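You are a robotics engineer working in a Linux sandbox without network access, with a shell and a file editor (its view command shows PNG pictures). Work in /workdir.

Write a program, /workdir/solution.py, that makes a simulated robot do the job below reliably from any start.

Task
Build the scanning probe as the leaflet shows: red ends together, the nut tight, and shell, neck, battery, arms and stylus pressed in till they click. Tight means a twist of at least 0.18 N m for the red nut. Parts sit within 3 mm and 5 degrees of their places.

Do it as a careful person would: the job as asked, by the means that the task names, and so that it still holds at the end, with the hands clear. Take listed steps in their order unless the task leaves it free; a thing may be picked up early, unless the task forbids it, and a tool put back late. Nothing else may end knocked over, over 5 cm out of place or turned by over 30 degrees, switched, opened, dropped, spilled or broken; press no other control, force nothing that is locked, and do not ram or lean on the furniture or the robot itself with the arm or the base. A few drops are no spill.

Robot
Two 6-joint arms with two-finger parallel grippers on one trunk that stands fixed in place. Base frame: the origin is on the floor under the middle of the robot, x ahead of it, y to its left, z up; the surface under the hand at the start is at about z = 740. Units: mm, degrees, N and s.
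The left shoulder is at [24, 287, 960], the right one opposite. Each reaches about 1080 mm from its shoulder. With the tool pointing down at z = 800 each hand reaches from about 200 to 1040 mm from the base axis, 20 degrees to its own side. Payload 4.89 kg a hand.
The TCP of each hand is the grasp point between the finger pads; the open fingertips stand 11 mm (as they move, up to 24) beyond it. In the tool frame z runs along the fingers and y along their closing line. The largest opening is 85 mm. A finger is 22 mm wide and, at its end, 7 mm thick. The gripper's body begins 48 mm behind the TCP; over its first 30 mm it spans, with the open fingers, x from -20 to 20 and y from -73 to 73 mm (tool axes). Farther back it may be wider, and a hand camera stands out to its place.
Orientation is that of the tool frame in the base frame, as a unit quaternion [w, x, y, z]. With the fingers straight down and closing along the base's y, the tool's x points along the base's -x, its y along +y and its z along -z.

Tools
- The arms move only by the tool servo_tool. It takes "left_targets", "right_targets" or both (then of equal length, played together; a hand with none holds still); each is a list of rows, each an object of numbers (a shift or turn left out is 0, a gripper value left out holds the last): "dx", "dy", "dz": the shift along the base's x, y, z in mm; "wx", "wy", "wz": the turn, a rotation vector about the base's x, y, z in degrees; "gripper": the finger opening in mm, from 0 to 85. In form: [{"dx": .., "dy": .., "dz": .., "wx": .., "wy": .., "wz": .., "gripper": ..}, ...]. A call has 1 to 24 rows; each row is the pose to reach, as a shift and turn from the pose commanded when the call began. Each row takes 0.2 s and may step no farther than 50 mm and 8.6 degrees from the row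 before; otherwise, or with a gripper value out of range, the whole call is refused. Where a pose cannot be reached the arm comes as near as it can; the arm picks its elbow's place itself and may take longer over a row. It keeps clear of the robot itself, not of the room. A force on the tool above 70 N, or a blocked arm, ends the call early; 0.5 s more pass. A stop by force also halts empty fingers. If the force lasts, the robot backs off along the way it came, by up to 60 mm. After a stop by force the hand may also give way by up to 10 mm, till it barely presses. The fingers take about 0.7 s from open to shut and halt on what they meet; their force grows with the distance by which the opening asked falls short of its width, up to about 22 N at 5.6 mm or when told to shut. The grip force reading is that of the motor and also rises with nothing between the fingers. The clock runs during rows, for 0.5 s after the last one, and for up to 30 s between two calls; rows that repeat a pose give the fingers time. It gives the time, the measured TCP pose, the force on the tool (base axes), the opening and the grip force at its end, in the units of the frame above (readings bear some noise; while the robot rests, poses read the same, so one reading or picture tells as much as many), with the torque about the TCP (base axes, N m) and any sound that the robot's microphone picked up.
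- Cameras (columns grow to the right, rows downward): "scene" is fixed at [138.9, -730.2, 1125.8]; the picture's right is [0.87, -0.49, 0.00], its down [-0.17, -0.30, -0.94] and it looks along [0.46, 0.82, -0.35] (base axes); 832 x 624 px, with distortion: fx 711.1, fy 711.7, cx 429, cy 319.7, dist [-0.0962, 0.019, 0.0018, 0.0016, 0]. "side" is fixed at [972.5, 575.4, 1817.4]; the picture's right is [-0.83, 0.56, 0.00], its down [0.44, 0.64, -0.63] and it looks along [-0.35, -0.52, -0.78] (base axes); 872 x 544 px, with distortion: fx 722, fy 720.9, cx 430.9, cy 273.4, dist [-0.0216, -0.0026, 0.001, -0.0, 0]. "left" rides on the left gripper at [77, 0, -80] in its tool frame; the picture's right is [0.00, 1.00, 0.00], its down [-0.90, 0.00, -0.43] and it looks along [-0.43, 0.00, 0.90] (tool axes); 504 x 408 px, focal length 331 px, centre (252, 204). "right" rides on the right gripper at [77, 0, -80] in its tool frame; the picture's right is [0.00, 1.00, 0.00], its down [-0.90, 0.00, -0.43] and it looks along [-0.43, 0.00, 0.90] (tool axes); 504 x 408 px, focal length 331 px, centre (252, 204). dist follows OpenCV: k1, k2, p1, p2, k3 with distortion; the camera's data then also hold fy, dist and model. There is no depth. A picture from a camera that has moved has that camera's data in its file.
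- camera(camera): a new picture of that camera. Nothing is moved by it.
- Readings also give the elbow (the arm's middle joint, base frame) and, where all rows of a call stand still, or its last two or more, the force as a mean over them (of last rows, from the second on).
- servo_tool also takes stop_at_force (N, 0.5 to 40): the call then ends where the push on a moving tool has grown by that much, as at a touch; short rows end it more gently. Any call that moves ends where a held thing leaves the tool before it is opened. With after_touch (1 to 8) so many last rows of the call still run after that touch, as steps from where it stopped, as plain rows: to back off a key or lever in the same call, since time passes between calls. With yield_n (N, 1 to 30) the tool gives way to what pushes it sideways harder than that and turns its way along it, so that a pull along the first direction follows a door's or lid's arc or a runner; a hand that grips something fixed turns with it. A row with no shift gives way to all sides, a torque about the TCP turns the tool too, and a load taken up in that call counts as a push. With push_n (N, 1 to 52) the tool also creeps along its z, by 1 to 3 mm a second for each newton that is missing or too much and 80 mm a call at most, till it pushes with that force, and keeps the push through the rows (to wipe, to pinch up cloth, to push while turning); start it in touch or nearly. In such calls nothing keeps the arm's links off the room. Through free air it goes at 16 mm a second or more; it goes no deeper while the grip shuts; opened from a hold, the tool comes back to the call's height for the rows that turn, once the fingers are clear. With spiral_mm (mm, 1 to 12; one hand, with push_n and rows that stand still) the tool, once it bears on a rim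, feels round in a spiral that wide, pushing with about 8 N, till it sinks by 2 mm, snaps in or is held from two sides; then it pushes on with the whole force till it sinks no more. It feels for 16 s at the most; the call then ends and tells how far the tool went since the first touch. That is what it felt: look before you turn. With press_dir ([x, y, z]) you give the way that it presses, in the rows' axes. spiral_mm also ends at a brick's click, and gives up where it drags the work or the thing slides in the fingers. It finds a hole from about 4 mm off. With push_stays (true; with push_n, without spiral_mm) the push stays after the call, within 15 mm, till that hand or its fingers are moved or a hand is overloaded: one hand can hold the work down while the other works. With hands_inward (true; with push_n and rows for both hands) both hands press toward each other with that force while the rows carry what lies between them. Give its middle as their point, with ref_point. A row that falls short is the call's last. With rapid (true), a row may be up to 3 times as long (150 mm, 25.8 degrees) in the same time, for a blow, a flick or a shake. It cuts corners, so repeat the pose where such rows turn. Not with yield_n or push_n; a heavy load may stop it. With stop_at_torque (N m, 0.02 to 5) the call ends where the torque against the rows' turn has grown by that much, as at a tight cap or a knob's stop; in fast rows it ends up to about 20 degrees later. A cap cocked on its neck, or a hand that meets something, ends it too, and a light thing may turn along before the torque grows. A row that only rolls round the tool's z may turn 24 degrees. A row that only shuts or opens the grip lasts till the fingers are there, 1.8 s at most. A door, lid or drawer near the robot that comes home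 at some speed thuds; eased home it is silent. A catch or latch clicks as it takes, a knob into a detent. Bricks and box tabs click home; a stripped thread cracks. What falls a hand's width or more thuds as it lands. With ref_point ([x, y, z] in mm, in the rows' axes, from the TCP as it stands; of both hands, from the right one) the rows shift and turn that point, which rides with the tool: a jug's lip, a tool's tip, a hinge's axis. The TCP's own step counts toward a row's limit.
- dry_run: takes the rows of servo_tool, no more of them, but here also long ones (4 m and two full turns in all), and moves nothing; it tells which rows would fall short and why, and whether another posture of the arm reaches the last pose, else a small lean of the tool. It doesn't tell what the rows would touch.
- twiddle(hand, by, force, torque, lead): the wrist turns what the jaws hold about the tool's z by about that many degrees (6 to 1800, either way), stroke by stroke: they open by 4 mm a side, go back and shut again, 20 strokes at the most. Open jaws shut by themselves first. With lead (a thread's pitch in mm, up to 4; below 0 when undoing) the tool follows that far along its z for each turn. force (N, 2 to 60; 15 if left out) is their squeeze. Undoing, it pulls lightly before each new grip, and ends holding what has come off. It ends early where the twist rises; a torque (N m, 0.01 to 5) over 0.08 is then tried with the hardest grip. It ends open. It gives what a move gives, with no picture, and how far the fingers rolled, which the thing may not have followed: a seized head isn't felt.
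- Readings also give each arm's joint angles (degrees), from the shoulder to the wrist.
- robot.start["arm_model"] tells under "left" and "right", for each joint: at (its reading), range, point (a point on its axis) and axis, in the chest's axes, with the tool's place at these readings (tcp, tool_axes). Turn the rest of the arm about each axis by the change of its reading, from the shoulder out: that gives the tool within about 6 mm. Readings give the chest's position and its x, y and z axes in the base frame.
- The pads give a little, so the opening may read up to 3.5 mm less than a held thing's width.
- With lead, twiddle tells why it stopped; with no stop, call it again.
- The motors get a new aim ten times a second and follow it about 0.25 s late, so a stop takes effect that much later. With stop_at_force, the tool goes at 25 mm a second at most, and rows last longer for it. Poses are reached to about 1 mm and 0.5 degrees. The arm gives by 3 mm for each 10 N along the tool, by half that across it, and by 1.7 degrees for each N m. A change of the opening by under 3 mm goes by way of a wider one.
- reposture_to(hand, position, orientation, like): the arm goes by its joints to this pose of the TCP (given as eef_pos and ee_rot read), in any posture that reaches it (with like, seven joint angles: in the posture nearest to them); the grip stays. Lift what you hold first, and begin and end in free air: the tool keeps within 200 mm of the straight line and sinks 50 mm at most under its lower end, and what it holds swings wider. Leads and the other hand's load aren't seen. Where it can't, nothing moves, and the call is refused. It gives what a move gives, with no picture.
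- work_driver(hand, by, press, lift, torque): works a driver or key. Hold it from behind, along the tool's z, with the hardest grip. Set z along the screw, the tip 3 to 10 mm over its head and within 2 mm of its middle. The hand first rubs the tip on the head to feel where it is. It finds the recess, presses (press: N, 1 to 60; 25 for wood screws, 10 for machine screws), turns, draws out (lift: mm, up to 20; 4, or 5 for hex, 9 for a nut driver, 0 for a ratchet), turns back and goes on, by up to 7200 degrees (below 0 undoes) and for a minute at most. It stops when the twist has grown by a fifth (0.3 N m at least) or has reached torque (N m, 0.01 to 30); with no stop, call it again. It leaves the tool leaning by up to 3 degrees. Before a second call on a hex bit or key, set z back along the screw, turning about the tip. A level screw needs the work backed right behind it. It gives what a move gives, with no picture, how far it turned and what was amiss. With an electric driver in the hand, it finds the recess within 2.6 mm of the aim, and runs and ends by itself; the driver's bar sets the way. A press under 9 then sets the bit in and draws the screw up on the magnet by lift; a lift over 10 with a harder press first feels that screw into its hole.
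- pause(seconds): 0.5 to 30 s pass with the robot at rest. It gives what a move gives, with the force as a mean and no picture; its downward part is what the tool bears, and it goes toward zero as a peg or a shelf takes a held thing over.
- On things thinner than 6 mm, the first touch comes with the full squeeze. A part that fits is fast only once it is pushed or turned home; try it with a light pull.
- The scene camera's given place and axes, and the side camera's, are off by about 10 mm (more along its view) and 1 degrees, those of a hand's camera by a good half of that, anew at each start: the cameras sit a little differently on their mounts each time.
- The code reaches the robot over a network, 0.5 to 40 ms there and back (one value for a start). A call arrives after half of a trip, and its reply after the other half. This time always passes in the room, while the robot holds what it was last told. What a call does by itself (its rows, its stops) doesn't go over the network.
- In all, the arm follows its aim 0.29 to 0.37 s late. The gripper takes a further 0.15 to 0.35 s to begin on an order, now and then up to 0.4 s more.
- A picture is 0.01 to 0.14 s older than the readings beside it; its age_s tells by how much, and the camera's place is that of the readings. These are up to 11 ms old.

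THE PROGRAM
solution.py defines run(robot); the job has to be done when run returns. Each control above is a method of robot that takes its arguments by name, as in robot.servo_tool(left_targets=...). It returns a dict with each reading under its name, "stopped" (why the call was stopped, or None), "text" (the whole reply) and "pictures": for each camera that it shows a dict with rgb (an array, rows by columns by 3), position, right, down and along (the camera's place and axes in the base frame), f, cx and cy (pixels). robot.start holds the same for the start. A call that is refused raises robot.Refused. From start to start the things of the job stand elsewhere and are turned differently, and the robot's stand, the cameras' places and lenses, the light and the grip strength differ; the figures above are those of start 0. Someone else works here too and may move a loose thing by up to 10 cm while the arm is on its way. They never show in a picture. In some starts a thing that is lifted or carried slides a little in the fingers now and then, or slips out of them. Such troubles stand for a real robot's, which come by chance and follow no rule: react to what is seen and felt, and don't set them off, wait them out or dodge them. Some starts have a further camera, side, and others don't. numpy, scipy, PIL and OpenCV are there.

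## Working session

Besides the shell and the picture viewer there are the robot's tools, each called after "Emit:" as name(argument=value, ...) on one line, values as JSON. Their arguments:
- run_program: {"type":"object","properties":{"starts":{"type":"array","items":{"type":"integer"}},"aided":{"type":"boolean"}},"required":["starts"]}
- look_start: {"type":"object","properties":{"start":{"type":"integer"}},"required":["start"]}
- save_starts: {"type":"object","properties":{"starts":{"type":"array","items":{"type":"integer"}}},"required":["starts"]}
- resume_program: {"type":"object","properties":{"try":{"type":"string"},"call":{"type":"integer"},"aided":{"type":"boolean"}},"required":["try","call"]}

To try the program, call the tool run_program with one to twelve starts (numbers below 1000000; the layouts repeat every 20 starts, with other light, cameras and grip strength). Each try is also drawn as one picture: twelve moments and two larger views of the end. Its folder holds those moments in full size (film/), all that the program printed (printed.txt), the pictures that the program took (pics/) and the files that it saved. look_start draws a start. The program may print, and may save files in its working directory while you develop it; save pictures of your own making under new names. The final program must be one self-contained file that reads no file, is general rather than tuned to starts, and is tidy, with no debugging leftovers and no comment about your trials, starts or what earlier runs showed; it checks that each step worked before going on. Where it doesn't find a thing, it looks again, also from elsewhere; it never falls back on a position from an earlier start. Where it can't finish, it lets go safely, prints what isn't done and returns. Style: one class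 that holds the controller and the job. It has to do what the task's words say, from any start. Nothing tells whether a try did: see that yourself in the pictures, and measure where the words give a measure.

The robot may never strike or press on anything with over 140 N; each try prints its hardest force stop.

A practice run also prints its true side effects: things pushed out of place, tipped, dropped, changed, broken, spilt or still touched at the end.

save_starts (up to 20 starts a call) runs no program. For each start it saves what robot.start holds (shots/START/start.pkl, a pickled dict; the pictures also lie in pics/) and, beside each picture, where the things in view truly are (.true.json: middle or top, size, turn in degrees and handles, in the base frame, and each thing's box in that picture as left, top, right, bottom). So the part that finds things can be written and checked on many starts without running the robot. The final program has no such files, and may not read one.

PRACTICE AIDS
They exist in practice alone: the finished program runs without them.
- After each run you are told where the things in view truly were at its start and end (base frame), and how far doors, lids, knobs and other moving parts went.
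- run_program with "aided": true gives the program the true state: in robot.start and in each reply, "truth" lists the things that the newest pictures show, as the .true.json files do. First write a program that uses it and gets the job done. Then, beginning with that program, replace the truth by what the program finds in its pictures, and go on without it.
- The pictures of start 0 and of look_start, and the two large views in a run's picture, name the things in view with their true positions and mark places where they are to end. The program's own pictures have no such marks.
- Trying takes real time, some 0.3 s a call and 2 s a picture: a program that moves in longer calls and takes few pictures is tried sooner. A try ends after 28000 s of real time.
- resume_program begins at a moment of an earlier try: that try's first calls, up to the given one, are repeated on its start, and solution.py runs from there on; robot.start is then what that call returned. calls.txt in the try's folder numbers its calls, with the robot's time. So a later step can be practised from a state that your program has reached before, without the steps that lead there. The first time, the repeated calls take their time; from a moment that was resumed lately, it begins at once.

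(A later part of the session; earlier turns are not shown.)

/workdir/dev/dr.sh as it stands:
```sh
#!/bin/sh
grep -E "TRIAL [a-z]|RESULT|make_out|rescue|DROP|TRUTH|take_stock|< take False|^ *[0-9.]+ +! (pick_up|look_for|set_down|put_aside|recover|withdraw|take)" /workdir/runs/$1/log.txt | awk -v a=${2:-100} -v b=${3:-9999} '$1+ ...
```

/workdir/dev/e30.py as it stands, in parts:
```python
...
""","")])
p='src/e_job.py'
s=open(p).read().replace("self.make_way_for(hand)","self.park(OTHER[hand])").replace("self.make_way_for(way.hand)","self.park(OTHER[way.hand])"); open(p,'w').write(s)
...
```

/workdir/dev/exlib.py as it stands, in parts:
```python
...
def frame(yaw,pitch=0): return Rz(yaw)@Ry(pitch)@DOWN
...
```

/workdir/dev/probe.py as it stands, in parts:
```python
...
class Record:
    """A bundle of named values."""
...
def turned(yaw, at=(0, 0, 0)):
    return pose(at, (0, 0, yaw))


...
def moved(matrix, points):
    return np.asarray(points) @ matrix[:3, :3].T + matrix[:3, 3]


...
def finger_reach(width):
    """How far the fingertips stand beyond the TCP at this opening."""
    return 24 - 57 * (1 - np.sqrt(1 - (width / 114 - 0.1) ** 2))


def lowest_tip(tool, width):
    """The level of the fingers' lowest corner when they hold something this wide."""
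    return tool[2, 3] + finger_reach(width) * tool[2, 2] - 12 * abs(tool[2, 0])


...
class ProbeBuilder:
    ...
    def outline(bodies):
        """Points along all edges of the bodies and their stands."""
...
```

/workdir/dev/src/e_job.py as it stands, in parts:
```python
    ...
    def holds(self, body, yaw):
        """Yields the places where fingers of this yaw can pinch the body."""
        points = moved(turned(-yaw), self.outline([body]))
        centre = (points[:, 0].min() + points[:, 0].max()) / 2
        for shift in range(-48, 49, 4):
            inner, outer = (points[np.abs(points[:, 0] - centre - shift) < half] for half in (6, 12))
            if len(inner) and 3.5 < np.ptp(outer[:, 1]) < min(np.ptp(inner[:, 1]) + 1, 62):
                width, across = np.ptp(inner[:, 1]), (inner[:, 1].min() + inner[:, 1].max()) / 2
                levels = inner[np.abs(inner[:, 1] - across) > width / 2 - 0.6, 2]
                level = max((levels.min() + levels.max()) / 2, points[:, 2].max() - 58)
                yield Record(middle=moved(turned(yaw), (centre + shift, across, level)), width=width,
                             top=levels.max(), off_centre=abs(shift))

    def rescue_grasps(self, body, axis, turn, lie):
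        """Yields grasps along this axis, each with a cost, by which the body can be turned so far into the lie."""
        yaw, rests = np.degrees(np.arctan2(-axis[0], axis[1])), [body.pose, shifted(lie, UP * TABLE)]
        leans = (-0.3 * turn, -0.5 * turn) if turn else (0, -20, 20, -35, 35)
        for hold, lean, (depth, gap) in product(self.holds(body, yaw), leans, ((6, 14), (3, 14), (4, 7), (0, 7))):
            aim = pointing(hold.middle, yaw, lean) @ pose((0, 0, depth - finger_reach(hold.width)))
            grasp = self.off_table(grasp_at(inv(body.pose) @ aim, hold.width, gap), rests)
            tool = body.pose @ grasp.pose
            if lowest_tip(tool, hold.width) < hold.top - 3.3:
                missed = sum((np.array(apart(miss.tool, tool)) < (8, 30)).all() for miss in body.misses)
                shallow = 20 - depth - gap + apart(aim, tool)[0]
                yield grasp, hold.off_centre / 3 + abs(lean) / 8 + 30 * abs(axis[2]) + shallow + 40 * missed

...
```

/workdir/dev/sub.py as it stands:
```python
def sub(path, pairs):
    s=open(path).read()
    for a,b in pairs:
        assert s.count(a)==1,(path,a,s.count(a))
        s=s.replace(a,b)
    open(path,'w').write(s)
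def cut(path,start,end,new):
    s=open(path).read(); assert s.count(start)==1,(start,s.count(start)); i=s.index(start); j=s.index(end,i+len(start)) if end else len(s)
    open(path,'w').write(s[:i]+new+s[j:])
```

```bash
cd /workdir; cat dev/src/b_see.py
```

```text
    # ---- Pictures ----

    def look(self, hand):
        return self.view_of(hand, self.listen(self.robot.camera(camera=hand))["pictures"][hand])

    @staticmethod
    def camera_pose(picture):
        matrix = pose(picture["position"])
        left, _, right = np.linalg.svd(np.c_[picture["right"], picture["down"], picture["along"]])
        matrix[:3, :3] = left @ right
        return matrix

    def view_of(self, hand, picture):
        tool = self.tool(hand)
        return Record(hand=hand, camera=tool @ self.mount[hand], tool=tool, focal=picture["f"], colours=None,
                      centre=np.array([picture["cx"], picture["cy"]]) - 0.5,
                      sharp=cv2.GaussianBlur(picture["rgb"].astype(np.float32), (0, 0), 0.6),
                      fingers=Record(pose=tool, solids=fingers(self.opening(hand))))

    def eye(self, view):
        return view.camera @ self.mount_error[view.hand]

    def project(self, view, points):
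        seen = moved(inv(self.eye(view)), points)
        return seen[..., :2] / np.maximum(seen[..., 2:], 5) * view.focal + view.centre

    @staticmethod
    def tones(view):
        """Brightness, blueness and greenness of each pixel, as logarithms."""
        mix = np.float32([[1 / 3, 1 / 3, 1 / 3], [-1, 0, 1], [-0.5, 1, -0.5]])
        return np.log(view.sharp + 6) @ mix.T

    def learn_tint(self, hand, views):
        """Notes the table's colour as this hand's camera shows it."""
        tones = np.concatenate([self.tones(view)[::4, ::4, 1:].reshape(-1, 2) for view in views])
        self.tint[hand] = np.median(tones[np.abs(tones[:, 0] - np.percentile(tones[:, 0], 70)) < 0.08], 0)

    def colours(self, view):
        """How well each pixel shows each colour, judged against the table; the frame and fingers are unknown."""
        if view.colours is None:
            tones, tint = self.tones(view), self.tint[view.hand]
            blue, green = tones[..., 1] - tint[0], tones[..., 2] - tint[1]
            light = tones[..., 0] - np.percentile(tones[..., 0][np.abs(blue) <= max(0.06, np.abs(blue).min())], 60)
            maps = np.ones((ANY + 1,) + light.shape, np.float32)
            maps[BARE] = ramp(np.abs(blue), 0.2, 0.1) * ramp(np.abs(green), 0.12, 0.06) * ramp(light, -1.2, -0.8)
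            maps[TAKEN] = 1 - maps[BARE]
            maps[PLAIN] = ramp(blue, -0.1, -0.2) * ramp(blue, -0.9, -0.7) * ramp(np.abs(green), 0.2, 0.1)
            maps[DARK] = ramp(light, -0.3, -0.7)
            maps[RED] = cv2.dilate(ramp(blue, -0.6, -0.9) * ramp(green, -0.05, -0.15), None)
            maps[BLUE] = ramp(blue, 0.05, 0.2)
            maps[GREEN] = cv2.dilate(ramp(green, 0.08, 0.2) * ramp(blue, -0.9, -0.7), None)
            maps[YELLOW] = ramp(green, 0.05, 0.15) * ramp(blue, -0.6, -0.8)
            maps[ORANGE] = cv2.dilate(ramp(blue, -0.55, -0.85), np.ones((5, 5)))
            unknown = np.ones(light.shape, np.uint8)
            unknown[1:-1, 1:-1] = 0
            for solid in view.fingers.solids:
                self.paint(unknown, self.project(view, moved(view.tool, solid.corners)), 1)
            maps[:, unknown > 0] = 0.25
            view.colours = maps
        return view.colours

    def discount(self, view, bodies):
        """Lets known bodies pass for bare table in the picture, and their own colours count for half."""
        maps = self.colours(view)
        worth = np.ones_like(maps)
        for body in bodies:
            for solid in body.solids + body.stand:
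                corners = moved(body.pose, solid.corners)
                if moved(inv(view.camera), corners)[:, 2].min() > 20:
                    self.paint(maps[BARE], self.project(view, corners), 1)
                    for colour in {TAKEN, PLAIN, solid.top, solid.side, solid.shade} - {ANY}:
                        self.paint(worth[colour], self.project(view, corners), 0.5)
        maps *= worth

    @staticmethod
    def paint(image, points, value):
        cv2.fillConvexPoly(image, cv2.convexHull(np.int32(np.round(points * 4))), value, shift=2)

    @staticmethod
    def sample(image, pixels, *layer):
        columns = np.clip(np.rint(pixels[..., 0]).astype(int), 0, image.shape[-1] - 1)
        rows = np.clip(np.rint(pixels[..., 1]).astype(int), 0, image.shape[-2] - 1)
        return image[(*layer, rows, columns)]

    # ---- Finding things by their colours ----

    def surface(self, view, bodies, pixels):
        """The colour that the bodies should show at each pixel; faces that don't look up may mirror the table."""
        eye = self.eye(view)
        rays = np.c_[(pixels - view.centre) / view.focal, np.ones(len(pixels))] @ eye[:3, :3].T
        colours, depths = np.full(len(pixels), ANY), np.full(len(pixels), np.inf)
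        for body in bodies:
            start, ways = moved(inv(body.pose), eye[:3, 3]), unit(rays) @ body.pose[:3, :3]
            for solid in body.solids + body.stand:
                near = np.flatnonzero(passing(solid, start, ways))
                slopes = ways[near] @ solid.normals.T + 1e-9
                crossings = (solid.levels - solid.normals @ start) / slopes
                entries = np.where(slopes < 0, crossings, 0)
                hit = entries.max(1) < np.minimum(np.where(slopes > 0, crossings, np.inf).min(1), depths[near])
                upward = solid.normals[entries[hit].argmax(1)] @ body.pose[2, :3] > 0.75
                colours[near[hit]], depths[near[hit]] = np.where(upward, solid.top, solid.side), entries[hit].max(1)
        return colours

    def probes(self, view, bodies):
        """Pixels at which the bodies should show each colour, with a band of bare table round them."""
        solids = [moved(body.pose, solid.corners) for body in bodies for solid in body.solids + body.stand]
        cell = 1.5 * view.focal / norm(solids[0].mean(0) - view.camera[:3, 3])
        cells = self.project(view, np.concatenate(solids)) / cell
        origin = cells.min(0) - 6
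        shape = np.zeros(np.clip(np.ptp(cells, axis=0)[::-1].astype(int) + 13, 1, 400), np.uint8)
        for outline in np.split(cells - origin, np.cumsum([len(corners) for corners in solids])[:-1]):
            self.paint(shape, outline, 1)
        gap = cv2.distanceTransform(1 - shape, cv2.DIST_L2, 3)
        band, inside = ((np.argwhere(mask)[:, ::-1] + origin) * cell for mask in ((gap > 1.2) & (gap < 4), gap == 0))
        inside = thinned(inside, 400)
        colours = self.surface(view, bodies, inside)
        colours[(colours == ORANGE) & (cell < 1.7)] = ANY
        groups = {BARE: band, **{colour: inside[colours == colour] for colour in range(TAKEN, ANY)}}
        return {colour: thinned(group, 50) for colour, group in groups.items() if len(group)}

    def likeness(self, view, bodies, shifts=np.zeros((1, 2))):
        """How well the picture shows the bodies' colours, shifted by each of these steps in pixels."""
        logs, weights = np.zeros(len(shifts)), 0
        for colour, pixels in self.probes(view, bodies).items():
            hits = self.sample(self.colours(view), shifts[:, None] + pixels, colour).sum(1)
            weight = min(len(pixels) / 20, 1)
            logs, weights = logs + weight * np.log((hits + 1) / (len(pixels) + 1)), weights + weight
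        return np.exp(2 * logs / max(weights, 2)) * (weights > 0)

    def buried(self, bodies, ground, spots=np.zeros((1, 2))):
        """The share of the bodies' core that would lie under a chart's heights, shifted to each of the spots."""
        points = thinned(self.outline(bodies), 80)
        core = 0.65 * points + 0.35 * points.mean(0) + 4 * UP
        return (self.charted(ground, spots[:, None] + core[:, :2]) > core[:, 2] - TABLE).mean(1)

    def sweep(self, views, bodies, spots, yaws, ground=None):
        """The best of these places and turns, over the ground if given, for bodies that are given round the origin."""
        points = np.c_[spots, np.full(len(spots), TABLE + self.outline(bodies)[:, 2].max() - 8)]
        middle, at, scores = points.mean(0), (*spots.mean(0), TABLE), np.ones((len(yaws), len(spots)))
        if ground is not None:
            scores *= [self.buried(self.placed(bodies, turned(yaw, UP * TABLE)), ground, spots) < 0.2 for yaw in yaws]
        for view in views:
            shifts = self.project(view, points) - self.project(view, middle)
            scores *= [self.likeness(view, self.placed(bodies, turned(yaw, at)), shifts) for yaw in yaws]
        turn, spot = np.unravel_index(scores.argmax(), scores.shape)
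        return Record(score=scores.max() ** (1 / len(views)), spot=spots[spot], yaw=yaws[turn],
                      views=views, bodies=bodies)

    def refine(self, rough, turn, others):
        """Narrows down a sweep's match, turned by so much more; rates it by its colours and its edges."""
        turns = rough.yaw + turn + (np.arange(-9, 10, 3) if self.sides(rough.bodies[0]) < 12 else np.zeros(1))
        fine = self.sweep(rough.views, rough.bodies, rough.spot + square(6, 1.5), turns)
        found = self.placed(rough.bodies, turned(fine.yaw, (*fine.spot, TABLE)))
        share = self.fit(rough.views, found, self.slack(found[0]), others=others, reaches=(4, 2))
        return Record(score=fine.score * share, bodies=found, views=rough.views)

    def promise(self, view, bodies):
        """Rates each pixel as the bodies' middle: in a patch of about their size, with their colours nearby."""
        maps, outline = self.colours(view), np.float32(self.outline(bodies)[:, :2])
        scale = view.focal / (view.camera[2, 3] - TABLE)
        size = scale * np.sqrt(cv2.contourArea(cv2.convexHull(outline)))
        upright, cue = self.upright(bodies[0]), bodies[0].kind.cue
        thing = maps[cue if cue and upright else TAKEN]
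        inner, outer = (cv2.blur(cv2.blur(thing, span), span)
                        for span in ((int(0.7 * size) | 1,) * 2, (int(1.8 * size) | 1,) * 2))
        rating = (inner - outer) * (maps[ANY] > 0.5)
        window = (int(2.4 * scale * norm(outline, axis=1).max()),) * 2
        for colour in {solid.side for solid in bodies[0].solids if upright} & {RED, BLUE, GREEN}:
            rating *= cv2.blur(np.float32(maps[colour] > 0.5), window) > 1e-6
        return rating

    def search(self, views, bodies, taken):
        """The likeliest pose, clear of the taken bodies, for bodies that are given round the origin."""
        outline, sides = self.outline(bodies), self.sides(bodies[0])
        radius, level = norm(outline[:, :2], axis=1).max(), TABLE + 0.7 * outline[:, 2].max()
        yaws = np.arange(0, 360 / sides, 30 if sides == 12 else np.clip(600 / radius, 15, 22.5))
        pitch = np.clip(radius / 12, 3, 6)
        spots = grid(np.arange(200, 1080, pitch), np.arange(-650, 650, pitch))
        spots = spots[~self.covered(taken, spots, 8) & (self.charted(self.open_table, spots) > 0)]
        patches = []
        for view in views:
            pixels = self.project(view, np.c_[spots, np.full(len(spots), level)])
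            rating = self.sample(self.promise(view, bodies), pixels)
            while rating.max() > 0.03:
                distance = norm(spots - spots[rating.argmax()], axis=1)
                patches.append((rating.max(), view, spots[distance < 12 + 0.4 * radius]))
                rating[distance < 12 + 0.8 * radius] = 0
        patches.sort(key=lambda patch: -patch[0])
        best, rough = Record(score=0.0, bodies=[]), []
        while patches and best.score < SURE:
            rough += [self.sweep([view], bodies, seeds, yaws) for _, view, seeds in patches[:24]]
            rough.sort(key=score, reverse=True)
            flips = (0, 180) if sides == 1 else (0,)
            best = max([best] + [self.refine(match, flip, taken) for match in rough[:4] for flip in flips], key=score)
            patches, rough = patches[24:], rough[4:]
        return best

    def make_out(self, views, body, spot, others):
        """How the body lies near this spot, on the table or on one of the others, as pictures from all sides show."""
        for view in views:
            self.discount(view, others)
        ground, spots, rough = self.relief(others, 0), spot + square(45, 3), []
        perches = np.arange(0, self.charted(ground, spots).max() + 1, 7)
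        for lie in self.lies(body):
            yaws = np.arange(0, 360 / self.sides(lie), 15 if self.sides(lie) < 12 else 30)
            for quarter in np.split(yaws, max(4 // self.sides(lie), 1)):
                matches = [self.sweep(views, self.placed([lie], pose(UP * perch)), spots, quarter, ground)
                           for perch in perches]
                rough += sorted(matches[1:], key=score)[-2:] + matches[:1]
        level = [self.refine(match, 0, others).bodies[0] for match in sorted(rough, key=score)[-16:]]
        matches = sorted((self.rate(views, lie, self.slack(lie), others, ground) for lie in level), key=score)
        for tilts, match in product(((0,), (-15, 15), (-30, 30)), matches[-3:]):
            if max(map(score, matches)) < SURE or not any(tilts):
                middle, axes = self.outline(match.bodies).mean(0), match.bodies[0].pose[:3, body.kind.is_rod:3].T
                for spin in {tuple(tilt * axis) for tilt in tilts for axis in axes if abs(axis[2]) < 0.8}:
                    tilted, = self.placed(match.bodies, about(middle, spin))
                    matches.append(self.rate(views, tilted, PERCHED, others, ground))
        best = max(matches, key=score).bodies
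        for step in (-8, -4, 0, 4, 8) if body.kind.sides == 1 else ():
            ahead, _, upward = best[0].pose[:3, :3].T
            reversed_, = self.placed(best, pose(step * ahead) @ about(self.centre(best[0]), 180 * upward))
            matches.append(self.rate(views, reversed_, PERCHED, others, ground))
        return max(matches, key=score)

    def rate(self, views, body, slack, others, ground):
        """Fits a fallen body and rates it by its edges, its colours and by how likely it is to lie like that."""
        share = self.fit(views, [body], slack, pose(self.outline([body]).mean(0)), others,
                         (9, 6, 4, 3, 2) if slack is PERCHED else (2,))
        if body.kind.is_rod:
            body.pose = unrolled(body.pose)
        likeness = np.prod([self.likeness(view, [body]) for view in views]) ** (1 / len(views))
        odds = 0.85 ** ((slack is PERCHED) + (not self.upright(body)))
        return Record(score=share * likeness * odds * ramp(self.buried([body], ground)[0], 0.3, 0.05), bodies=[body])

    def refind(self, view, bodies, others, span):
        """Moves the bodies, as one, to where the picture shows them within span; returns how well it does."""
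        sides, here = self.sides(bodies[0]), pose((*self.middle(bodies), TABLE))
        near = self.sweep([view], self.placed(bodies, inv(here)), here[:2, 3] + square(span, max(1.5, span / 16)),
                          range(-8, 9, 4) if sides < 12 else [0])
        turns = range(0, 90, 10) if (bodies[0].name, sides) == ("neck", 4) else {0, near.yaw}
        motions = [turned(turn, (*near.spot, TABLE)) @ inv(here) for turn in turns]
        return self.fit_best([view], bodies, motions, self.slack(bodies[0]), others, here, 1) * np.sqrt(near.score)

    @staticmethod
    def body(name, at, on_stand=False):
        return Record(name=name, kind=KINDS[name], solids=KINDS[name].solids, pose=at,
                      stand=KINDS[name].stand if on_stand else [], astray=False, haunts=[], misses=[],
                      cramped=False, way=None, home=None)

    @staticmethod
    def upright(body):
        return body.pose[2, 2] > 0.9

    @staticmethod
    def sides(body):
        """From how many sides the body looks alike as it lies."""
        return body.kind.sides if abs(body.pose[2, 2]) > 0.9 else 1

    def slack(self, body):
        return ON_TABLE if self.sides(body) < 12 else UNTURNED

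    def lies(self, body):
        """The body round the origin, in each way that it can come to rest."""
        return [self.body(body.name, self.resting(body, pose(spin=spin))) for spin in [(0, 0, 0)] + body.kind.falls]

    @staticmethod
    def resting(body, turn):
        """The pose in which the body, turned like this, rests with its middle over the origin."""
        corners = moved(turn, np.concatenate([solid.corners for solid in body.solids]))
        return shifted(turn, -(corners.min(0) + np.ptp(corners, axis=0) * (0.5, 0.5, 0)))

    @staticmethod
    def placed(bodies, motion):
        return [Record(**{**vars(body), "pose": motion @ body.pose}) for body in bodies]

    @staticmethod
    def outline(bodies):
        """Points along all edges of the bodies and their stands."""
        points = [np.zeros((0, 3))]
        for body in bodies:
            ends = np.concatenate([solid.edges[:, :2] for solid in body.solids + body.stand])
            long = ends[norm(ends[:, 1] - ends[:, 0], axis=1) > 10]
            between = np.linspace(long[:, 0], long[:, 1], 12).reshape(-1, 3)
            points.append(moved(body.pose, np.r_[ends[::3, 0], between]))
        return np.concatenate(points)

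    @staticmethod
    def centre(body):
        corners = np.concatenate([solid.corners for solid in body.solids])
        return moved(body.pose, (corners.min(0) + corners.max(0)) / 2)

    def middle(self, bodies):
        points = self.outline(bodies)[:, :2]
        return (points.min(0) + points.max(0)) / 2

    def covered(self, bodies, spots, margin):
        """Which of the spots on the table lie under one of the bodies."""
        under = np.zeros(len(spots), bool)
        for body in bodies:
            hull = cv2.convexHull(np.float32(self.outline([body])[:, :2]))
            low, high = hull.min((0, 1)) - margin, hull.max((0, 1)) + margin
            for index in np.flatnonzero(((spots > low) & (spots < high)).all(1)):
                under[index] |= cv2.pointPolygonTest(hull, tuple(map(float, spots[index])), True) > -margin
        return under

    # ---- Measuring things by their edges ----

    def hidden(self, body, points, eye, inset):
        """Which of the points the body hides from the eye, with its solids shrunk by inset."""
        points, eye = moved(inv(body.pose), points), moved(inv(body.pose), eye)
        rays, hides = unit(points - eye), np.zeros(len(points), bool)
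        for solid in body.solids + getattr(body, "stand", []):
            near = ~hides & passing(solid, eye, rays)
            here = points[near] @ solid.normals.T - solid.levels + inset
            there = solid.normals @ eye - solid.levels + inset
            cross = here / np.where(np.abs(here - there) < 1e-9, 1e-9, here - there)
            enter = np.where(here > 0, np.where(there > 0, 2, cross), 0).max(1)
            hides[near] = enter < np.where((there > 0) & (here <= 0), cross, 1).min(1)
        return hides

    def trace(self, view, body, others):
        """Points, three pixels apart, on the body's edges that the picture should show."""
        eye = self.eye(view)[:3, 3]
        edges = np.concatenate([solid.edges for solid in body.solids])
        facing = np.einsum("efk,ek->ef", edges[:, 2:], moved(inv(body.pose), eye) - edges[:, 0]) > 0
        creased = np.concatenate([solid.creased for solid in body.solids])
        ends = edges[(facing[:, 0] != facing[:, 1]) | (creased & facing[:, 0]), :2]
        runs = np.diff(self.project(view, moved(body.pose, ends)), axis=1)[:, 0]
        lengths = np.minimum(norm(runs, axis=1), 600)
        stations = np.arange(1.5, lengths.sum(), 3)
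        edge = np.searchsorted(np.cumsum(lengths), stations)
        back = ((np.cumsum(lengths)[edge] - stations) / lengths[edge])[:, None]
        points = ends[edge, 0] * back + ends[edge, 1] * (1 - back)
        world = moved(body.pose, points)
        pixels = self.project(view, world)
        seen = ((pixels > 4) & (pixels < 2 * view.centre - 4)).all(1)
        for other in [view.fingers] + others + [body]:
            seen[seen] = ~self.hidden(other, world[seen], eye, 0.25 if other is body else -0.7)
        return Record(view=view, body=body, points=points[seen], pixels=pixels[seen], along=unit(runs[edge[seen]]))

    @staticmethod
    def snap(trace, reach):
        """Finds, across each traced point, the nearest strong edge within reach pixels."""
        trace.across = trace.along[:, ::-1] * (-1, 1)
        offsets = np.arange(-reach - 1, reach + 1.01, 0.25)
        line = trace.pixels[:, None] + offsets[:, None] * trace.across[:, None]
        profile = np.mean([cv2.remap(trace.view.sharp, np.float32(line + aside * trace.along[:, None]), None,
                                     cv2.INTER_CUBIC, borderMode=cv2.BORDER_REPLICATE) for aside in (-1, 0, 1)], 0)
        slope, offsets = norm(profile[:, 4:] - profile[:, :-4], axis=2), offsets[3:-3]
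        before, here, after = slope[:, :-2], slope[:, 1:-1], slope[:, 2:]
        merit = ((here >= before) & (here > after)) * here * np.exp(-(1.06 * offsets / reach) ** 2)
        peak = np.arange(len(merit)), merit.argmax(1)
        bend = np.minimum(before[peak] - 2 * here[peak] + after[peak], -1e-6)
        trace.offset = offsets[peak[1]] + 0.25 * np.clip(0.5 * (before[peak] - after[peak]) / bend, -1, 1)
        contrast = here[peak] / np.sqrt(np.maximum(profile.mean((1, 2)), 25) / 100)
        trace.weight = ramp(contrast, 4, 16) * (merit[peak] > 0)
        trace.found = trace.pixels + trace.offset[:, None] * trace.across
        return trace

    def measure(self, views, bodies, others, reach):
        traces = [self.trace(view, body, [other for other in bodies + others if other is not body])
                  for view in views for body in bodies]
        return [self.snap(trace, reach) for trace in traces if len(trace.points)]

    def residuals(self, trace, frame):
        """How far the found edges lie off the model, and how that grows as the body or the camera moves."""
        eye, world = self.eye(trace.view), moved(trace.body.pose, trace.points)
        seen = moved(inv(eye), world)
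        slant = (seen[:, :2] / seen[:, 2:] * trace.across).sum(1)
        by_seen = np.c_[trace.across, -slant] * trace.view.focal / seen[:, 2:]
        by_frame = by_seen @ eye[:3, :3].T @ frame[:3, :3]
        by_body = np.c_[by_frame, np.radians(np.cross(moved(inv(frame), world), by_frame))]
        by_camera = np.c_[-by_seen, np.radians(np.cross(by_seen, seen))]
        return ((self.project(trace.view, world) - trace.found) * trace.across).sum(1), by_body, by_camera

    @staticmethod
    def trust(trace, errors, scale):
        weights = trace.weight / (1 + (errors / scale) ** 2) ** 2
        return weights / (1 + weights.sum() / 150)

    def fit(self, views, bodies, slack=ON_TABLE, frame=None, others=(), reaches=(6, 3, 2)):
        """Moves the bodies, as one, onto their edges; returns the share of those that the pictures bear out."""
        frame = pose(bodies[0].pose[:3, 3]) if frame is None else frame
        starts, change, prior = [body.pose for body in bodies], np.zeros(6), np.array(slack, float) ** -2
        for reach in reaches:
            traces = self.measure(views, bodies, list(others), reach)
            for scale in (reach / 2, reach / 3, reach / 4):
                curvature, slope = np.diag(prior), prior * change
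                for trace in traces:
                    errors, growth, _ = self.residuals(trace, frame)
                    weighted = growth.T * self.trust(trace, errors, scale)
                    curvature, slope = curvature + weighted @ growth, slope + weighted @ errors
                change = change - np.linalg.solve(curvature, slope)
                for body, start in zip(bodies, starts):
                    body.pose = frame @ pose(change[:3], change[3:]) @ inv(frame) @ start
        hits = sum(((trace.weight > 0.3) & (np.abs(self.residuals(trace, frame)[0]) < 0.8)).sum() for trace in traces)
        return hits / (sum(len(trace.points) for trace in traces) + 10)

    def fit_best(self, views, bodies, motions, slack, others=(), frame=None, favour=1.15):
        """Fits the bodies from where they are, which is favoured, and after each motion; keeps the best fit."""
        tries = [self.placed(bodies, motion) for motion in [pose()] + motions]
        shares = [self.fit(views, found, slack, frame, others) for found in tries]
        best = np.argmax([favour * shares[0]] + shares[1:])
        if shares[best] > LIKELY:
            for body, found in zip(bodies, tries[best]):
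                body.pose = found.pose
        return shares[best]

    def adjust(self, traces):
        """Finds the cameras' true places on the hands, and those of the traced bodies, from all traces together."""
        bodies = list({id(trace.body): trace.body for trace in traces}.values())
        columns = {key: 6 * index + np.arange(6) for index, key in enumerate([*SIDE, *map(id, bodies)])}
        prior = np.r_[ON_MOUNT, ON_MOUNT, np.tile(ON_TABLE, len(bodies))] ** -2.0
        for scale in (30, 10, 3, 1, 0.6, 0.6):
            curvature, slope = np.diag(prior), np.zeros(len(prior))
            for hand, error in self.mount_error.items():
                slope[columns[hand]] = prior[columns[hand]] * np.r_[error[:3, 3], spin_of(error)]
            for trace in traces:
                errors, by_body, by_camera = self.residuals(trace, pose(trace.body.pose[:3, 3]))
                growth, index = np.c_[by_camera, by_body], np.r_[columns[trace.view.hand], columns[id(trace.body)]]
                weighted = growth.T * self.trust(trace, errors, scale)
                curvature[np.ix_(index, index)] += weighted @ growth
                slope[index] += weighted @ errors
            change = -np.linalg.solve(curvature, slope)
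            for hand in SIDE:
                self.mount_error[hand] = self.mount_error[hand] @ pose(*change[columns[hand]].reshape(2, 3))
            for body in bodies:
                shift, spin = change[columns[id(body)]].reshape(2, 3)
                body.pose = pose(shift * (1, 1, 0)) @ about(body.pose[:3, 3], spin * UP) @ body.pose
```

```bash
cd /workdir/dev; cat t_res2.py; echo ------; cat t_res3.py; echo -----; cat logged.py
```

```text
import time; from t_mo3 import *
for x in sys.argv[1:]:
    r,t=x.split(':'); ns,name,spot,old=at(r,float(t)); b,views,body=setup(r,ns,name)
    d=load(r,ns[-1]+1)[0]; body.pose=next(o for o in d.loose if o.name==name and not o.stand).pose
    for k in range(4):
        t=time.time(); w=b.plan_rescue(body); T=body.pose@w.grasp.pose
        print(x,name,w.hand,round(w.ease,1),b.centre(body),moved(T,(0,0,finger_reach(w.grasp.width))),round(w.grasp.width,1),w.grasp.opening,b.stance(w.hand,T)[4:],'->',w.lie[2,:3],round(time.time()-t,1)); body.misses.append(Record(hand=w.hand,tool=T))
------
import time; from t_mo3 import *
for x in sys.argv[1:]:
    r,t=x.split(':'); ns,name,spot,old=at(r,float(t)); b,views,body=setup(r,ns,name)
    d=load(r,ns[-1]+1)[0]; body.pose=next(o for o in d.loose if o.name==name and not o.stand).pose
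    tilt,reliefs=np.degrees(np.arccos(np.clip(body.pose[2,2],0,1))),b.reliefs(body)
    axes=[sign*axis for axis in body.pose[:3,:3].T for sign in (1,-1) if abs(axis[2])<0.6]
    for axis in axes:
      for turn in {0,tilt*(tilt>40)}:
        lie=b.resting(body,levelled(pose(spin=axis*turn)@body.pose)); rows=[]
        for grasp,cost in b.rescue_grasps(body,axis,turn,lie):
          for hand in SIDE:
            T=body.pose@grasp.pose
            points=np.r_[underside(grasp.opening),underside(round(grasp.width))]; p=moved(T,points)
            g=(p[:,2]-TABLE-b.charted(reliefs[0],p)); 
            rows.append((b.ease(hand,T,points,reliefs),hand,round(cost,1),round(grasp.width,1),grasp.opening,b.stance(hand,T)[3:],moved(T,(0,0,finger_reach(grasp.width))),'gap',g.min().round(1),points[g.argmin()],'reach',round(b.arm_span(hand,T)[1])))
        rows.sort(key=lambda r:-r[0]); print(name,axis,round(turn),lie[2,:3],len(rows))
        for r in rows[:2]: print('    ',round(r[0],1),*r[1:])
-----
import sys,time,pickle,traceback,importlib,os
import numpy as np
np.set_printoptions(precision=1,suppress=True,linewidth=220)
class Timeout(BaseException): pass
def make(P):
  pose,inv,spin_of,yaw_of,apart=P.pose,P.inv,P.spin_of,P.yaw_of,P.apart
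  def fmt(m): return f"{m[:3,3]} y{yaw_of(m):.1f}"
  def six(m): return f"{m[:3,3]} {spin_of(m)}"
  class Logged(P.ProbeBuilder):
    def __init__(s,robot):
        s.f=open('log.txt','w',buffering=1); s.n=0; s.depth=0; s.target=None; s.t0=time.time(); s.truth=[]; s.seen={}
        pickle.dump({k:v for k,v in robot.start.items()},open('start.pkl','wb'))
        super().__init__(robot)
    def log(s,*a): print(f"{s.state['time']:6.1f}",' '*s.depth,*a,file=s.f)
    def follow(s,hand,poses,gripper=None,**o):
        s.target=(hand,poses[-1],len(poses),gripper); b=s.held[hand]
        if b is not s.carried[0] and (b or hand==s.carried[2]): s.carried=(b,s.state['time'],hand)
        if b and s.drops.get(b.name) and not o and gripper is None and len(poses)>3:
            k=int((s.drops[b.name][0]-(s.state['time']-s.carried[1]))/0.2)
            if k<len(poses)-1: s.drops[b.name].pop(0); s.drop=(max(k,0),b.width+9); s.log('DROP',b.name,'z',round(poses[max(k,0)][2,3]-740))
        return super().follow(hand,poses,gripper,**o)
    limit=2300; drops={}; drop=None; carried=(None,0,None)
    def order(s,control,**a):
        if s.state['time']>s.limit: raise Timeout()
        if s.drop:
            k,w=s.drop; s.drop=None; key=[x for x in a if x.endswith('targets')][0]
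            a[key]=a[key][:k+2]
            for row in a[key][k:]: row['gripper']=float(w)
            super().order(control,**a); super().order('pause',seconds=0.7); r=super().order(control,**{key:[{'gripper':0.0}]})
        else: r=super().order(control,**a)
        l=s.state
        ex=[x for x in l['text'].split('\n') if not x.startswith(('time','left_','right_','chest','left joints','right joints')) and 'stops so far' not in x]; ex=[x.replace('the force on the tool changed by as much as was asked; the commanded pose','FORCE').replace('out of reach, approached as far as the arm can','REACH')[:150] for x in ex]
        h=s.target[0] if control=='servo_tool' and s.target else a.get('hand','left')
        e=''
        if s.target and control=='servo_tool':
            e=f"n{s.target[2]} g{s.target[3]} err {s.tool(h)[:3,3]-s.target[1][:3,3]} {apart(s.tool(h),s.target[1])[1]:.1f}"
        st=s.stance(h,s.tool(h)); o=' '.join(f'{k[-5:]}={v:.1f}' for k,v in a.items() if not k.endswith('targets') and k!='hand')
        s.log('.',h[0],control if control!='servo_tool' else '',st[:3],st[3:],e,'F',s.force(h),'T',l[h+'_ft_torque'],'w',l[h+'_width'],o or '',*ex); s.target=None
        return r
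    def look(s,hand):
        r=s.listen(s.robot.camera(camera=hand));
        if 'heard' in r['text']: s.log('CAMERA heard',r['text'][-80:])
        Pc=r['pictures'][hand]; s.n+=1
        v=s.view_of(hand,Pc); v.n=s.n; s.truth=r.get('truth',[])
        B=lambda L:[(b.name,b.pose,bool(b.stand),getattr(b,'grip',None)) for b in L]
        pickle.dump(dict(hand=hand,picture=Pc,state={k:x for k,x in s.state.items() if k!='pictures'},mount=s.mount,err=dict(s.mount_error),tint=dict(s.tint),loose=B(s.loose),built=B(s.built),held={h:B([b])[0] for h,b in s.held.items() if b},truth=s.truth),open(f'v{s.n:03d}.pkl','wb'))
        for t in s.truth:
            nm=t['name']; c=np.array(t['centre']); old=s.seen.setdefault(nm,[])
            if not any(np.linalg.norm(c-o)<4 for o in old):
                if old and len(s.built)<9 and (nm!='target arm' or len(old)>3) or t.get('tilt',0)>5: s.log('TRUTH',nm,c,t['yaw'],'tilt',t.get('tilt'))
                old.append(c)
        T={t['name'].split()[-1]:t for t in s.truth}
        s.log('LOOK',s.n,hand,*([f"{k} {T[k]['centre']} {T[k]['yaw']}" for k in ('shell','neck','hub','nut') if k in T] if len(s.built)>8 else [])); return v
    def fit(s,views,bodies,*a,**k):
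        b0=bodies[0].pose; r=super().fit(views,bodies,*a,**k)
        if not s.quiet: s.log('fit',getattr(views[0],'n',0),bodies[0].name,len(bodies),f'{r:.2f}',fmt(bodies[0].pose),'d',six(inv(b0)@bodies[0].pose))
        return r
    quiet=0
    def search(s,views,bodies,*a):
        s.quiet+=1; m=super().search(views,bodies,*a); s.quiet-=1
        s.log('search',bodies[0].name,f'{m.score:.2f}',*((fmt(m.bodies[0].pose),'up',m.bodies[0].pose[2,:3]) if m.bodies else ())); return m
    def take_stock(s):
        s.log('> take_stock'); s.depth+=1
        try: super().take_stock()
        finally: s.depth-=1
    def calibrate(s,*a):
        s.quiet+=1; super().calibrate(*a); s.quiet-=1
    def refind(s,view,bodies,*a,**k):
        b0=bodies[0].pose; s.quiet+=1; r=super().refind(view,bodies,*a,**k); s.quiet-=1
        if not s.quiet: s.log('refind',getattr(view,'n',0),bodies[0].name,f'{r:.2f}',fmt(bodies[0].pose),'d',six(inv(b0)@bodies[0].pose))
        return r
    def make_out(s,views,body,spot,others):
        s.quiet+=1; m=super().make_out(views,body,spot,others); s.quiet-=1
        s.log('make_out',body.name,spot,f'{m.score:.2f}',fmt(m.bodies[0].pose),'up',m.bodies[0].pose[2,:3]); return m
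    def fit_best(s,view,bodies,*a,**k):
        b0=bodies[0].pose; s.quiet+=1; r=super().fit_best(view,bodies,*a,**k); s.quiet-=1
        if not s.quiet: s.log('fit',getattr(view[0],'n',0),bodies[0].name,len(bodies),f'{r:.2f}',fmt(bodies[0].pose),'d',bodies[0].pose[:3,3]-b0[:3,3],spin_of(inv(b0)@bodies[0].pose))
        return r
    def plan_rescue(s,body):
        w=super().plan_rescue(body); s.log('rescue',body.name,w.hand,f'{w.ease:.1f}',fmt(w.rest),'up',w.rest[2,:3],'->',w.lie[2,:3],'at',P.moved(w.rest@w.grasp.pose,(0,0,20)),s.stance(w.hand,w.rest@w.grasp.pose)[4:],'w',round(w.grasp.width),w.grasp.opening); return w
    def adjust(s,T):
      super().adjust(T)
      for hand in P.SIDE:
        traces=[t for t in T if t.view.hand==hand]; e=np.concatenate([s.residuals(t,pose())[0][t.weight>0.3] for t in traces])
        s.log('mount',hand,len(traces),s.mount_error[hand][:3,3],np.round(spin_of(s.mount_error[hand]),2).tolist(),'med',round(float(np.median(np.abs(e))),2))
    def plan(s,body,*a,**k):
        w=super().plan(body,*a,**k); s.log('plan',body.name,w.hand,f'{w.ease:.1f}',fmt(w.rest),fmt(w.seat)); return w
    def chart_table(s,views):
        super().chart_table(views); import cv2
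        cv2.imwrite('chart.png',np.uint8(np.clip(np.dstack([s.relief(s.loose,0)*2,s.fixtures,s.open_table]),0,255)))
  def wrap(name):
    def f(s,*a,**k):
        tag=' '.join(str(getattr(x,'name',x)) for x in a if isinstance(x,(str,int,float)) or hasattr(x,'name'))
        s.log('>',name,tag); s.depth+=1
        try: r=getattr(P.ProbeBuilder,name)(s,*a,**k)
        except Exception as e:
            s.log('!',name,repr(e),*([traceback.format_exc()] if not isinstance(e,RuntimeError) else [])); raise
        finally: s.depth-=1
        if isinstance(r,(bool,float,np.floating,np.bool_)): s.log('<',name,r if isinstance(r,(bool,np.bool_)) else round(float(r),2))
        return r
    setattr(Logged,name,f)
  skip={'take_stock','plan_rescue','calibrate','look','fit','search','refind','adjust_mount','plan','chart_table','order','follow'}
  src=open(P.__file__).read(); job=src[src.index('# ---- Getting to know'):]
  import re
  for name in re.findall(r'\n    def (\w+)\(self',job):
    if name not in skip|{'part','over','join','things','crown','work_frame','off_table','twist','leave_stand','release_work','steady_hub','insist','sightings','let_go','leads','holds','rescue_grasps','from_work','rate_sites','cluster'}: wrap(name)
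  return Logged
NAMES=dict(battery='grey')
def droptest(names,seed):
  def job(b,P):
    rng=np.random.default_rng(seed); b.survey(); b.insist(b.set_base); res=[]
    def trial(name,seat):
        body=b.part(name)
        if body not in b.held.values(): body=b.pick_up(name,seat)
        h=body.way.hand; b.travel(h,P.shifted(body.way.seat@P.pose(-body.kind.way_in*(30+100*body.kind.way_in[0])),(0,0,0))@P.inv(body.grip))
        v=b.look(h); b.check_grip(v,body)
        c=np.concatenate([s.corners for s in body.solids]); mid=P.moved(body.pose,(c.min(0)+c.max(0))/2)
        ts=[t for t in b.truth if NAMES.get(body.name,body.name) in t['name'] and 'carton' not in t['name']]
        t=min(ts,key=lambda t:np.linalg.norm(t['centre']-mid)); b.log('RESULT',body.name,np.array(t['centre'])-mid,'tilt',t['tilt'],'yaw',t['yaw'],round(P.yaw_of(body.pose)))
        res.append(f"{body.name}:{np.linalg.norm(t['centre']-mid):.0f}/{t['tilt']}")
        b.drops={}
        if body.kind.is_rod:
            keep=body.pose; body.pose=P.pose((600,230,800)); place=b.free_place(h,b.resting(body,P.levelled(keep))); body.pose=keep
            b.set_down(h,place); b.loose=[o for o in b.loose if o is not body]; b.stands.append(body)
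        else: b.put_aside(h)
    for name in names:
        rod=P.KINDS[name].is_rod
        seat=P.turned(90,b.built[0].pose[:3,3]*(1,1,0)+(0,-70,874 if name=='arm' else 790)) if rod else b.work_frame()@P.KINDS[name].seats[0]
        b.drops={name:[rng.uniform(1.7,3.4 if rod else 4.5) if rng.random()<0.85 else rng.uniform(4.5,8)]}; b.log('TRIAL',name,b.drops); t0=b.state['time']
        ok=b.insist(trial,name,seat); b.log('TRIAL END',name,ok,round(b.state['time']-t0))
        if not ok: res.append(name+':FAIL'); break
        if b.state['time']>1900: break
    print(*res)
  return job
def neartest(names,seed):
  def job(b,P):
    rng=np.random.default_rng(seed); b.survey(); b.insist(b.set_base); b.insist(b.install,'shell',P.KINDS['shell'].seats[0]); res=[]; todo=set()
    def trial(name,seat):
        body=b.part(name)
        if body not in b.held.values(): body=b.pick_up(name,b.work_frame()@seat)
        h=body.way.hand
        if name in todo:
            todo.discard(name); rod=body.kind.is_rod
            at=b.work_frame()@P.pose((rng.uniform(-60,70),rng.choice([-1,1])*(rng.uniform(30,45) if rod else rng.uniform(47,54)),75 if rod else 25 if name=='neck' else 50))
            T=P.pose(at[:3,3]-b.centre(body))@b.aim[h]; T=P.at_level(T,T[2,3]+b.centre(body)[2]-b.outline([body])[:,2].min())
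            b.travel(h,T); b.log('DROP',name); b.order('servo_tool',**{h+'_targets':[{'gripper':body.width+9}]}); b.order('pause',seconds=0.7); b.grip(h,0)
        b.travel(h,P.shifted(b.aim[h],(0,0,40)))
        v=b.look(h); b.check_grip(v,body); mid=b.centre(body)
        ts=[t for t in b.truth if NAMES.get(body.name,body.name) in t['name'] and 'carton' not in t['name']]
        t=min(ts,key=lambda t:np.linalg.norm(t['centre']-mid)); b.log('RESULT',body.name,np.array(t['centre'])-mid,'tilt',t['tilt'],'yaw',t['yaw'],round(P.yaw_of(body.pose)))
        res.append(f"{body.name}:{np.linalg.norm(t['centre']-mid):.0f}/{t['tilt']}")
        keep=body.pose; body.pose=P.pose((750,-350,800)); place=b.free_place(h,b.resting(body,P.levelled(keep))); body.pose=keep
        b.set_down(h,place); b.loose=[o for o in b.loose if o is not body]; b.stands.append(body)
    P.ProbeBuilder.steady_hub=lambda s:None
    for name in names:
        todo.add(name); seat=P.turned(180,(100,0,134)) if P.KINDS[name].is_rod else P.KINDS[name].seats[0]
        b.log('TRIAL',name); t0=b.state['time']
        ok=b.insist(trial,name,seat); b.log('TRIAL END',name,ok,round(b.state['time']-t0))
        if not ok: res.append(name+':FAIL'); break
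    print(*res)
  return job
def reachtest(b,P):
    rng=np.random.default_rng(1); out=[]; h='right'; b.park('left'); b.travel(h,P.pointing((560,-300,960),0),85)
    for k in range(700):
        near=k<520
        at=(rng.uniform(230,520),rng.uniform(-520,120),rng.choice([762,775,800,880,960])) if near else (rng.uniform(700,1000),rng.uniform(-500,250),rng.choice([762,800,880,960]))
        T=P.pointing(at,rng.uniform(-180,180),rng.choice([0,0,-30,-40,-20,20,45,63])); mid,spare=b.arm_span(h,T); tw=b.stance(h,T)[5]-mid
        if abs(tw)>165 or spare<-40 or spare>110: continue
        o=b.aim[h]; rows=[]
        for t in b.route(h,T,np.arange(1,13)/12):
            v=np.r_[t[:3,3]-o[:3,3],P.spin_of(t@P.inv(o))].tolist(); rows.append(dict(zip(("dx","dy","dz","wx","wy","wz"),v)))
        try: txt=b.robot.dry_run(right_targets=rows)['text']
        except Exception as e: txt='EXC '+repr(e)
        out.append((T,spare,tw,txt))
    pickle.dump(out,open('reach.pkl','wb'))
def run(robot,job='build'):
    import shutil; shutil.copy('/workdir/dev/probe.py','probe_used.py'); sys.path.insert(0,os.getcwd())
    P=importlib.import_module('probe_used'); b=make(P)(robot)
    n=int(os.getcwd().split('start')[-1]) if 'start' in os.getcwd() else 0
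    if 5000<=n<6000:
        rng=np.random.default_rng(n); b.drops={k:[rng.uniform(1.7,4.5) if rng.random()<0.7 else rng.uniform(4.5,9) for _ in range(2 if k=='arm' else 1)] for k in P.KINDS if rng.random()<(0.9 if k=='arm' else 0.45)}; b.log(b.drops)
    if 6000<=n<8000: b.limit=1500
    if 6000<=n<7000: job=droptest(['arm']*4+['stylus'],n)
    if 7000<=n<8000: job=droptest(list(np.random.default_rng(n).permutation(['laser','board','camera','shell','neck','battery','hub','nut'])),n)
    if n==8000: job=reachtest
    if 9000<=n<10000: b.limit=1600; job=neartest(list(np.random.default_rng(n).permutation(['arm','arm','stylus','neck','battery','hub','nut'])),n)
    try: getattr(b,job)() if isinstance(job,str) else job(b,P)
    except (Exception,Timeout) as e:
        b.log(traceback.format_exc()); print('FAILED',repr(e))
    print('t',b.state['time'],'real',round(time.time()-b.t0),'built',len(b.built),{x:b.sounds.count(x) for x in set(b.sounds)},'twist',round(float(b.twist()),1))
```

```bash
cd /workdir/dev; cp -r src src_v5d; export OMP_NUM_THREADS=1; python3 t_res2.py 027_start9037:486.6 023_start7001:705.4 023_start7008:1432.8 026_start9005:218 2>&1 | tail -20
cat > e32.py <<'EOF'
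from sub import *
J='src/e_job.py'
sub(J,[
('''                yield Record(middle=moved(turned(yaw), (centre + shift, across, level)), width=width,
                             top=levels.max(), off_centre=abs(shift))
''','''                yield Record(middle=moved(turned(yaw), (centre + shift, across, level)), width=width, off=abs(shift))

    @staticmethod
    def bite(points, width):
        """How far inside their rims both pads meet a thing with these points, given in the tool frame."""
        depths = np.minimum(11 - np.abs(points[:, 0]), finger_reach(width) - points[:, 2])
        return min(depths[side * points[:, 1] > width / 2 - 0.8].max(initial=0) for side in (1, -1))
'''),
('''        leans = (-0.3 * turn, -0.5 * turn) if turn else (0, -20, 20, -35, 35)
''','''        leans, points = (-0.3 * turn, -0.5 * turn) if turn else (0, -20, 20, -35, 35), self.outline([body])
'''),
('''            if lowest_tip(tool, hold.width) < hold.top - 3.3:
''','''            if self.bite(moved(inv(tool), points), hold.width) > 2:
'''),
('hold.off_centre / 3','hold.off / 3'),
])
EOF
python3 e32.py; sh mk.sh; python3 t_res2.py 027_start9037:486.6 023_start7001:705.4 023_start7008:1432.8 026_start9005:218 2>&1 | tail -20
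```

```text
027_start9037:486.6 stylus left 233.8 [514.9  63.3 748.4] [521.4  20.7 747.2] 6.0 13 [ 35.  -81.4] -> [0. 0. 1.] 1.0
027_start9037:486.6 stylus right 231.5 [514.9  63.3 748.4] [521.5  19.8 748.4] 6.0 13 [-35.   98.6] -> [0. 0. 1.] 1.2
027_start9037:486.6 stylus left 193.8 [514.9  63.3 748.4] [521.4  20.7 747.2] 6.0 13 [ 35.  -81.4] -> [0. 0. 1.] 1.2
027_start9037:486.6 stylus right 191.5 [514.9  63.3 748.4] [521.5  19.8 748.4] 6.0 13 [-35.   98.6] -> [0. 0. 1.] 1.4
023_start7001:705.4 nut right 187.4 [ 597.7 -237.1  753.6] [ 595.1 -234.   753.6] 16.8 24 [ 20.  -50.5] -> [ 0.  1. -0.] 1.2
023_start7001:705.4 nut right 185.9 [ 597.7 -237.1  753.6] [ 595.1 -234.   753.6] 16.8 24 [-20.  129.5] -> [ 0.  1. -0.] 1.3
023_start7001:705.4 nut left 169.2 [ 597.7 -237.1  753.6] [ 599.3 -239.1  764.2] 16.8 24 [-27.  -50.5] -> [-1. -0.  0.] 1.2
023_start7001:705.4 nut right 171.7 [ 597.7 -237.1  753.6] [ 596.  -235.1  764.2] 16.8 24 [-27.  129.5] -> [ 1. -0. -0.] 1.2
023_start7008:1432.8 board left -27.6 [627.9  89.3 742.2] [615.   97.3 744.4] 33.8 41 [ 20.  -31.9] -> [-1. -0. -0.] 2.0
023_start7008:1432.8 board left -67.6 [627.9  89.3 742.2] [615.   97.3 744.4] 33.8 41 [ 20.  -31.9] -> [-1. -0. -0.] 2.6
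023_start7008:1432.8 board right -101.9 [627.9  89.3 742.2] [615.   97.3 744.4] 33.8 41 [-20.  148.1] -> [-1. -0. -0.] 2.6
023_start7008:1432.8 board left -86.8 [627.9  89.3 742.2] [608.  101.6 747.2] 33.8 41 [-35.  -31.9] -> [-1. -0. -0.] 2.4
026_start9005:218 neck left 207.4 [367.4 264.8 754.4] [357.7 271.9 751.4] 28.7 43 [ -0.  -36.3] -> [-0.  1. -0.] 2.3
026_start9005:218 neck right 201.8 [367.4 264.8 754.4] [340.  285.  748.7] 10.9 25 [ 20.  -36.3] -> [-0.  1. -0.] 2.3
026_start9005:218 neck left 205.1 [367.4 264.8 754.4] [364.2 267.2 751.4] 28.7 43 [ -0.  -36.3] -> [-0.  1. -0.] 2.5
026_start9005:218 neck right 200.5 [367.4 264.8 754.4] [336.7 287.3 748.7] 10.9 25 [-20.  143.7] -> [-0.  1. -0.] 2.4
027_start9037:486.6 stylus left -408.8 [514.9  63.3 748.4] [519.7  31.7 748.4] 16.9 24 [ -0.  -81.4] -> [0. 0. 1.] 1.3
027_start9037:486.6 stylus left -416.4 [514.9  63.3 748.4] [521.3  21.3 744.4] 6.0 20 [ 20.  -81.4] -> [0. 0. 1.] 1.2
027_start9037:486.6 stylus right -425.5 [514.9  63.3 748.4] [519.7  31.7 748.4] 16.9 24 [-0.  98.6] -> [0. 0. 1.] 1.1
027_start9037:486.6 stylus right -431.1 [514.9  63.3 748.4] [521.3  21.3 744.4] 6.0 20 [-20.   98.6] -> [0. 0. 1.] 1.3
023_start7001:705.4 nut right 187.4 [ 597.7 -237.1  753.6] [ 595.1 -234.   753.6] 16.8 24 [ 20.  -50.5] -> [ 0.  1. -0.] 1.0
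023_start7001:705.4 nut right 185.9 [ 597.7 -237.1  753.6] [ 595.1 -234.   753.6] 16.8 24 [-20.  129.5] -> [ 0.  1. -0.] 1.2
023_start7001:705.4 nut right 169.7 [ 597.7 -237.1  753.6] [ 594.6 -233.4  760.8] 16.8 24 [-45.  129.5] -> [ 1. -0. -0.] 1.3
023_start7001:705.4 nut right 147.4 [ 597.7 -237.1  753.6] [ 595.1 -234.   753.6] 16.8 24 [ 20.  -50.5] -> [ 0.  1. -0.] 1.0
023_start7008:1432.8 board left -27.6 [627.9  89.3 742.2] [615.   97.3 744.4] 33.8 41 [ 20.  -31.9] -> [-1. -0. -0.] 1.0
023_start7008:1432.8 board left -53.8 [627.9  89.3 742.2] [617.3  72.3 742.2] 32.0 39 [-0.  58.1] -> [-1. -0. -0.] 1.2
023_start7008:1432.8 board left -61.6 [627.9  89.3 742.2] [617.3  72.3 742.2] 32.0 39 [  -0.  -121.9] -> [-1. -0. -0.] 1.2
023_start7008:1432.8 board left -67.6 [627.9  89.3 742.2] [615.   97.3 744.4] 33.8 41 [ 20.  -31.9] -> [-1. -0. -0.] 1.3
026_start9005:218 neck left 207.4 [367.4 264.8 754.4] [357.7 271.9 751.4] 28.7 43 [ -0.  -36.3] -> [-0.  1. -0.] 2.2
026_start9005:218 neck right 201.8 [367.4 264.8 754.4] [340.  285.  748.7] 10.9 25 [ 20.  -36.3] -> [-0.  1. -0.] 2.3
026_start9005:218 neck left 205.1 [367.4 264.8 754.4] [364.2 267.2 751.4] 28.7 43 [ -0.  -36.3] -> [-0.  1. -0.] 2.2
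026_start9005:218 neck right 200.5 [367.4 264.8 754.4] [336.7 287.3 748.7] 10.9 25 [-20.  143.7] -> [-0.  1. -0.] 2.2
```

```bash
cd /workdir/dev; ./dr.sh 027_start9037 1262 1310 | cut -c1-230
```

```text
1276.1 make_out stylus [515.3 64.7] 0.40 [519 25.4 748.4] y-81.2 up [0 0 1.]
1276.1 rescue stylus left -167.8 [519 25.4 748.4] y-81.2 up [0 0 1.] -> [-0 0 1.] at [520.1 18.5 751.7] [35 -81.2] w 6 13
1299.4 < take False
1305.0 TRUTH scanner base [469 100 770.] -101.0 tilt 73
1305.0 TRUTH scanner shell [493 87 778.] -101.0 tilt 73
```

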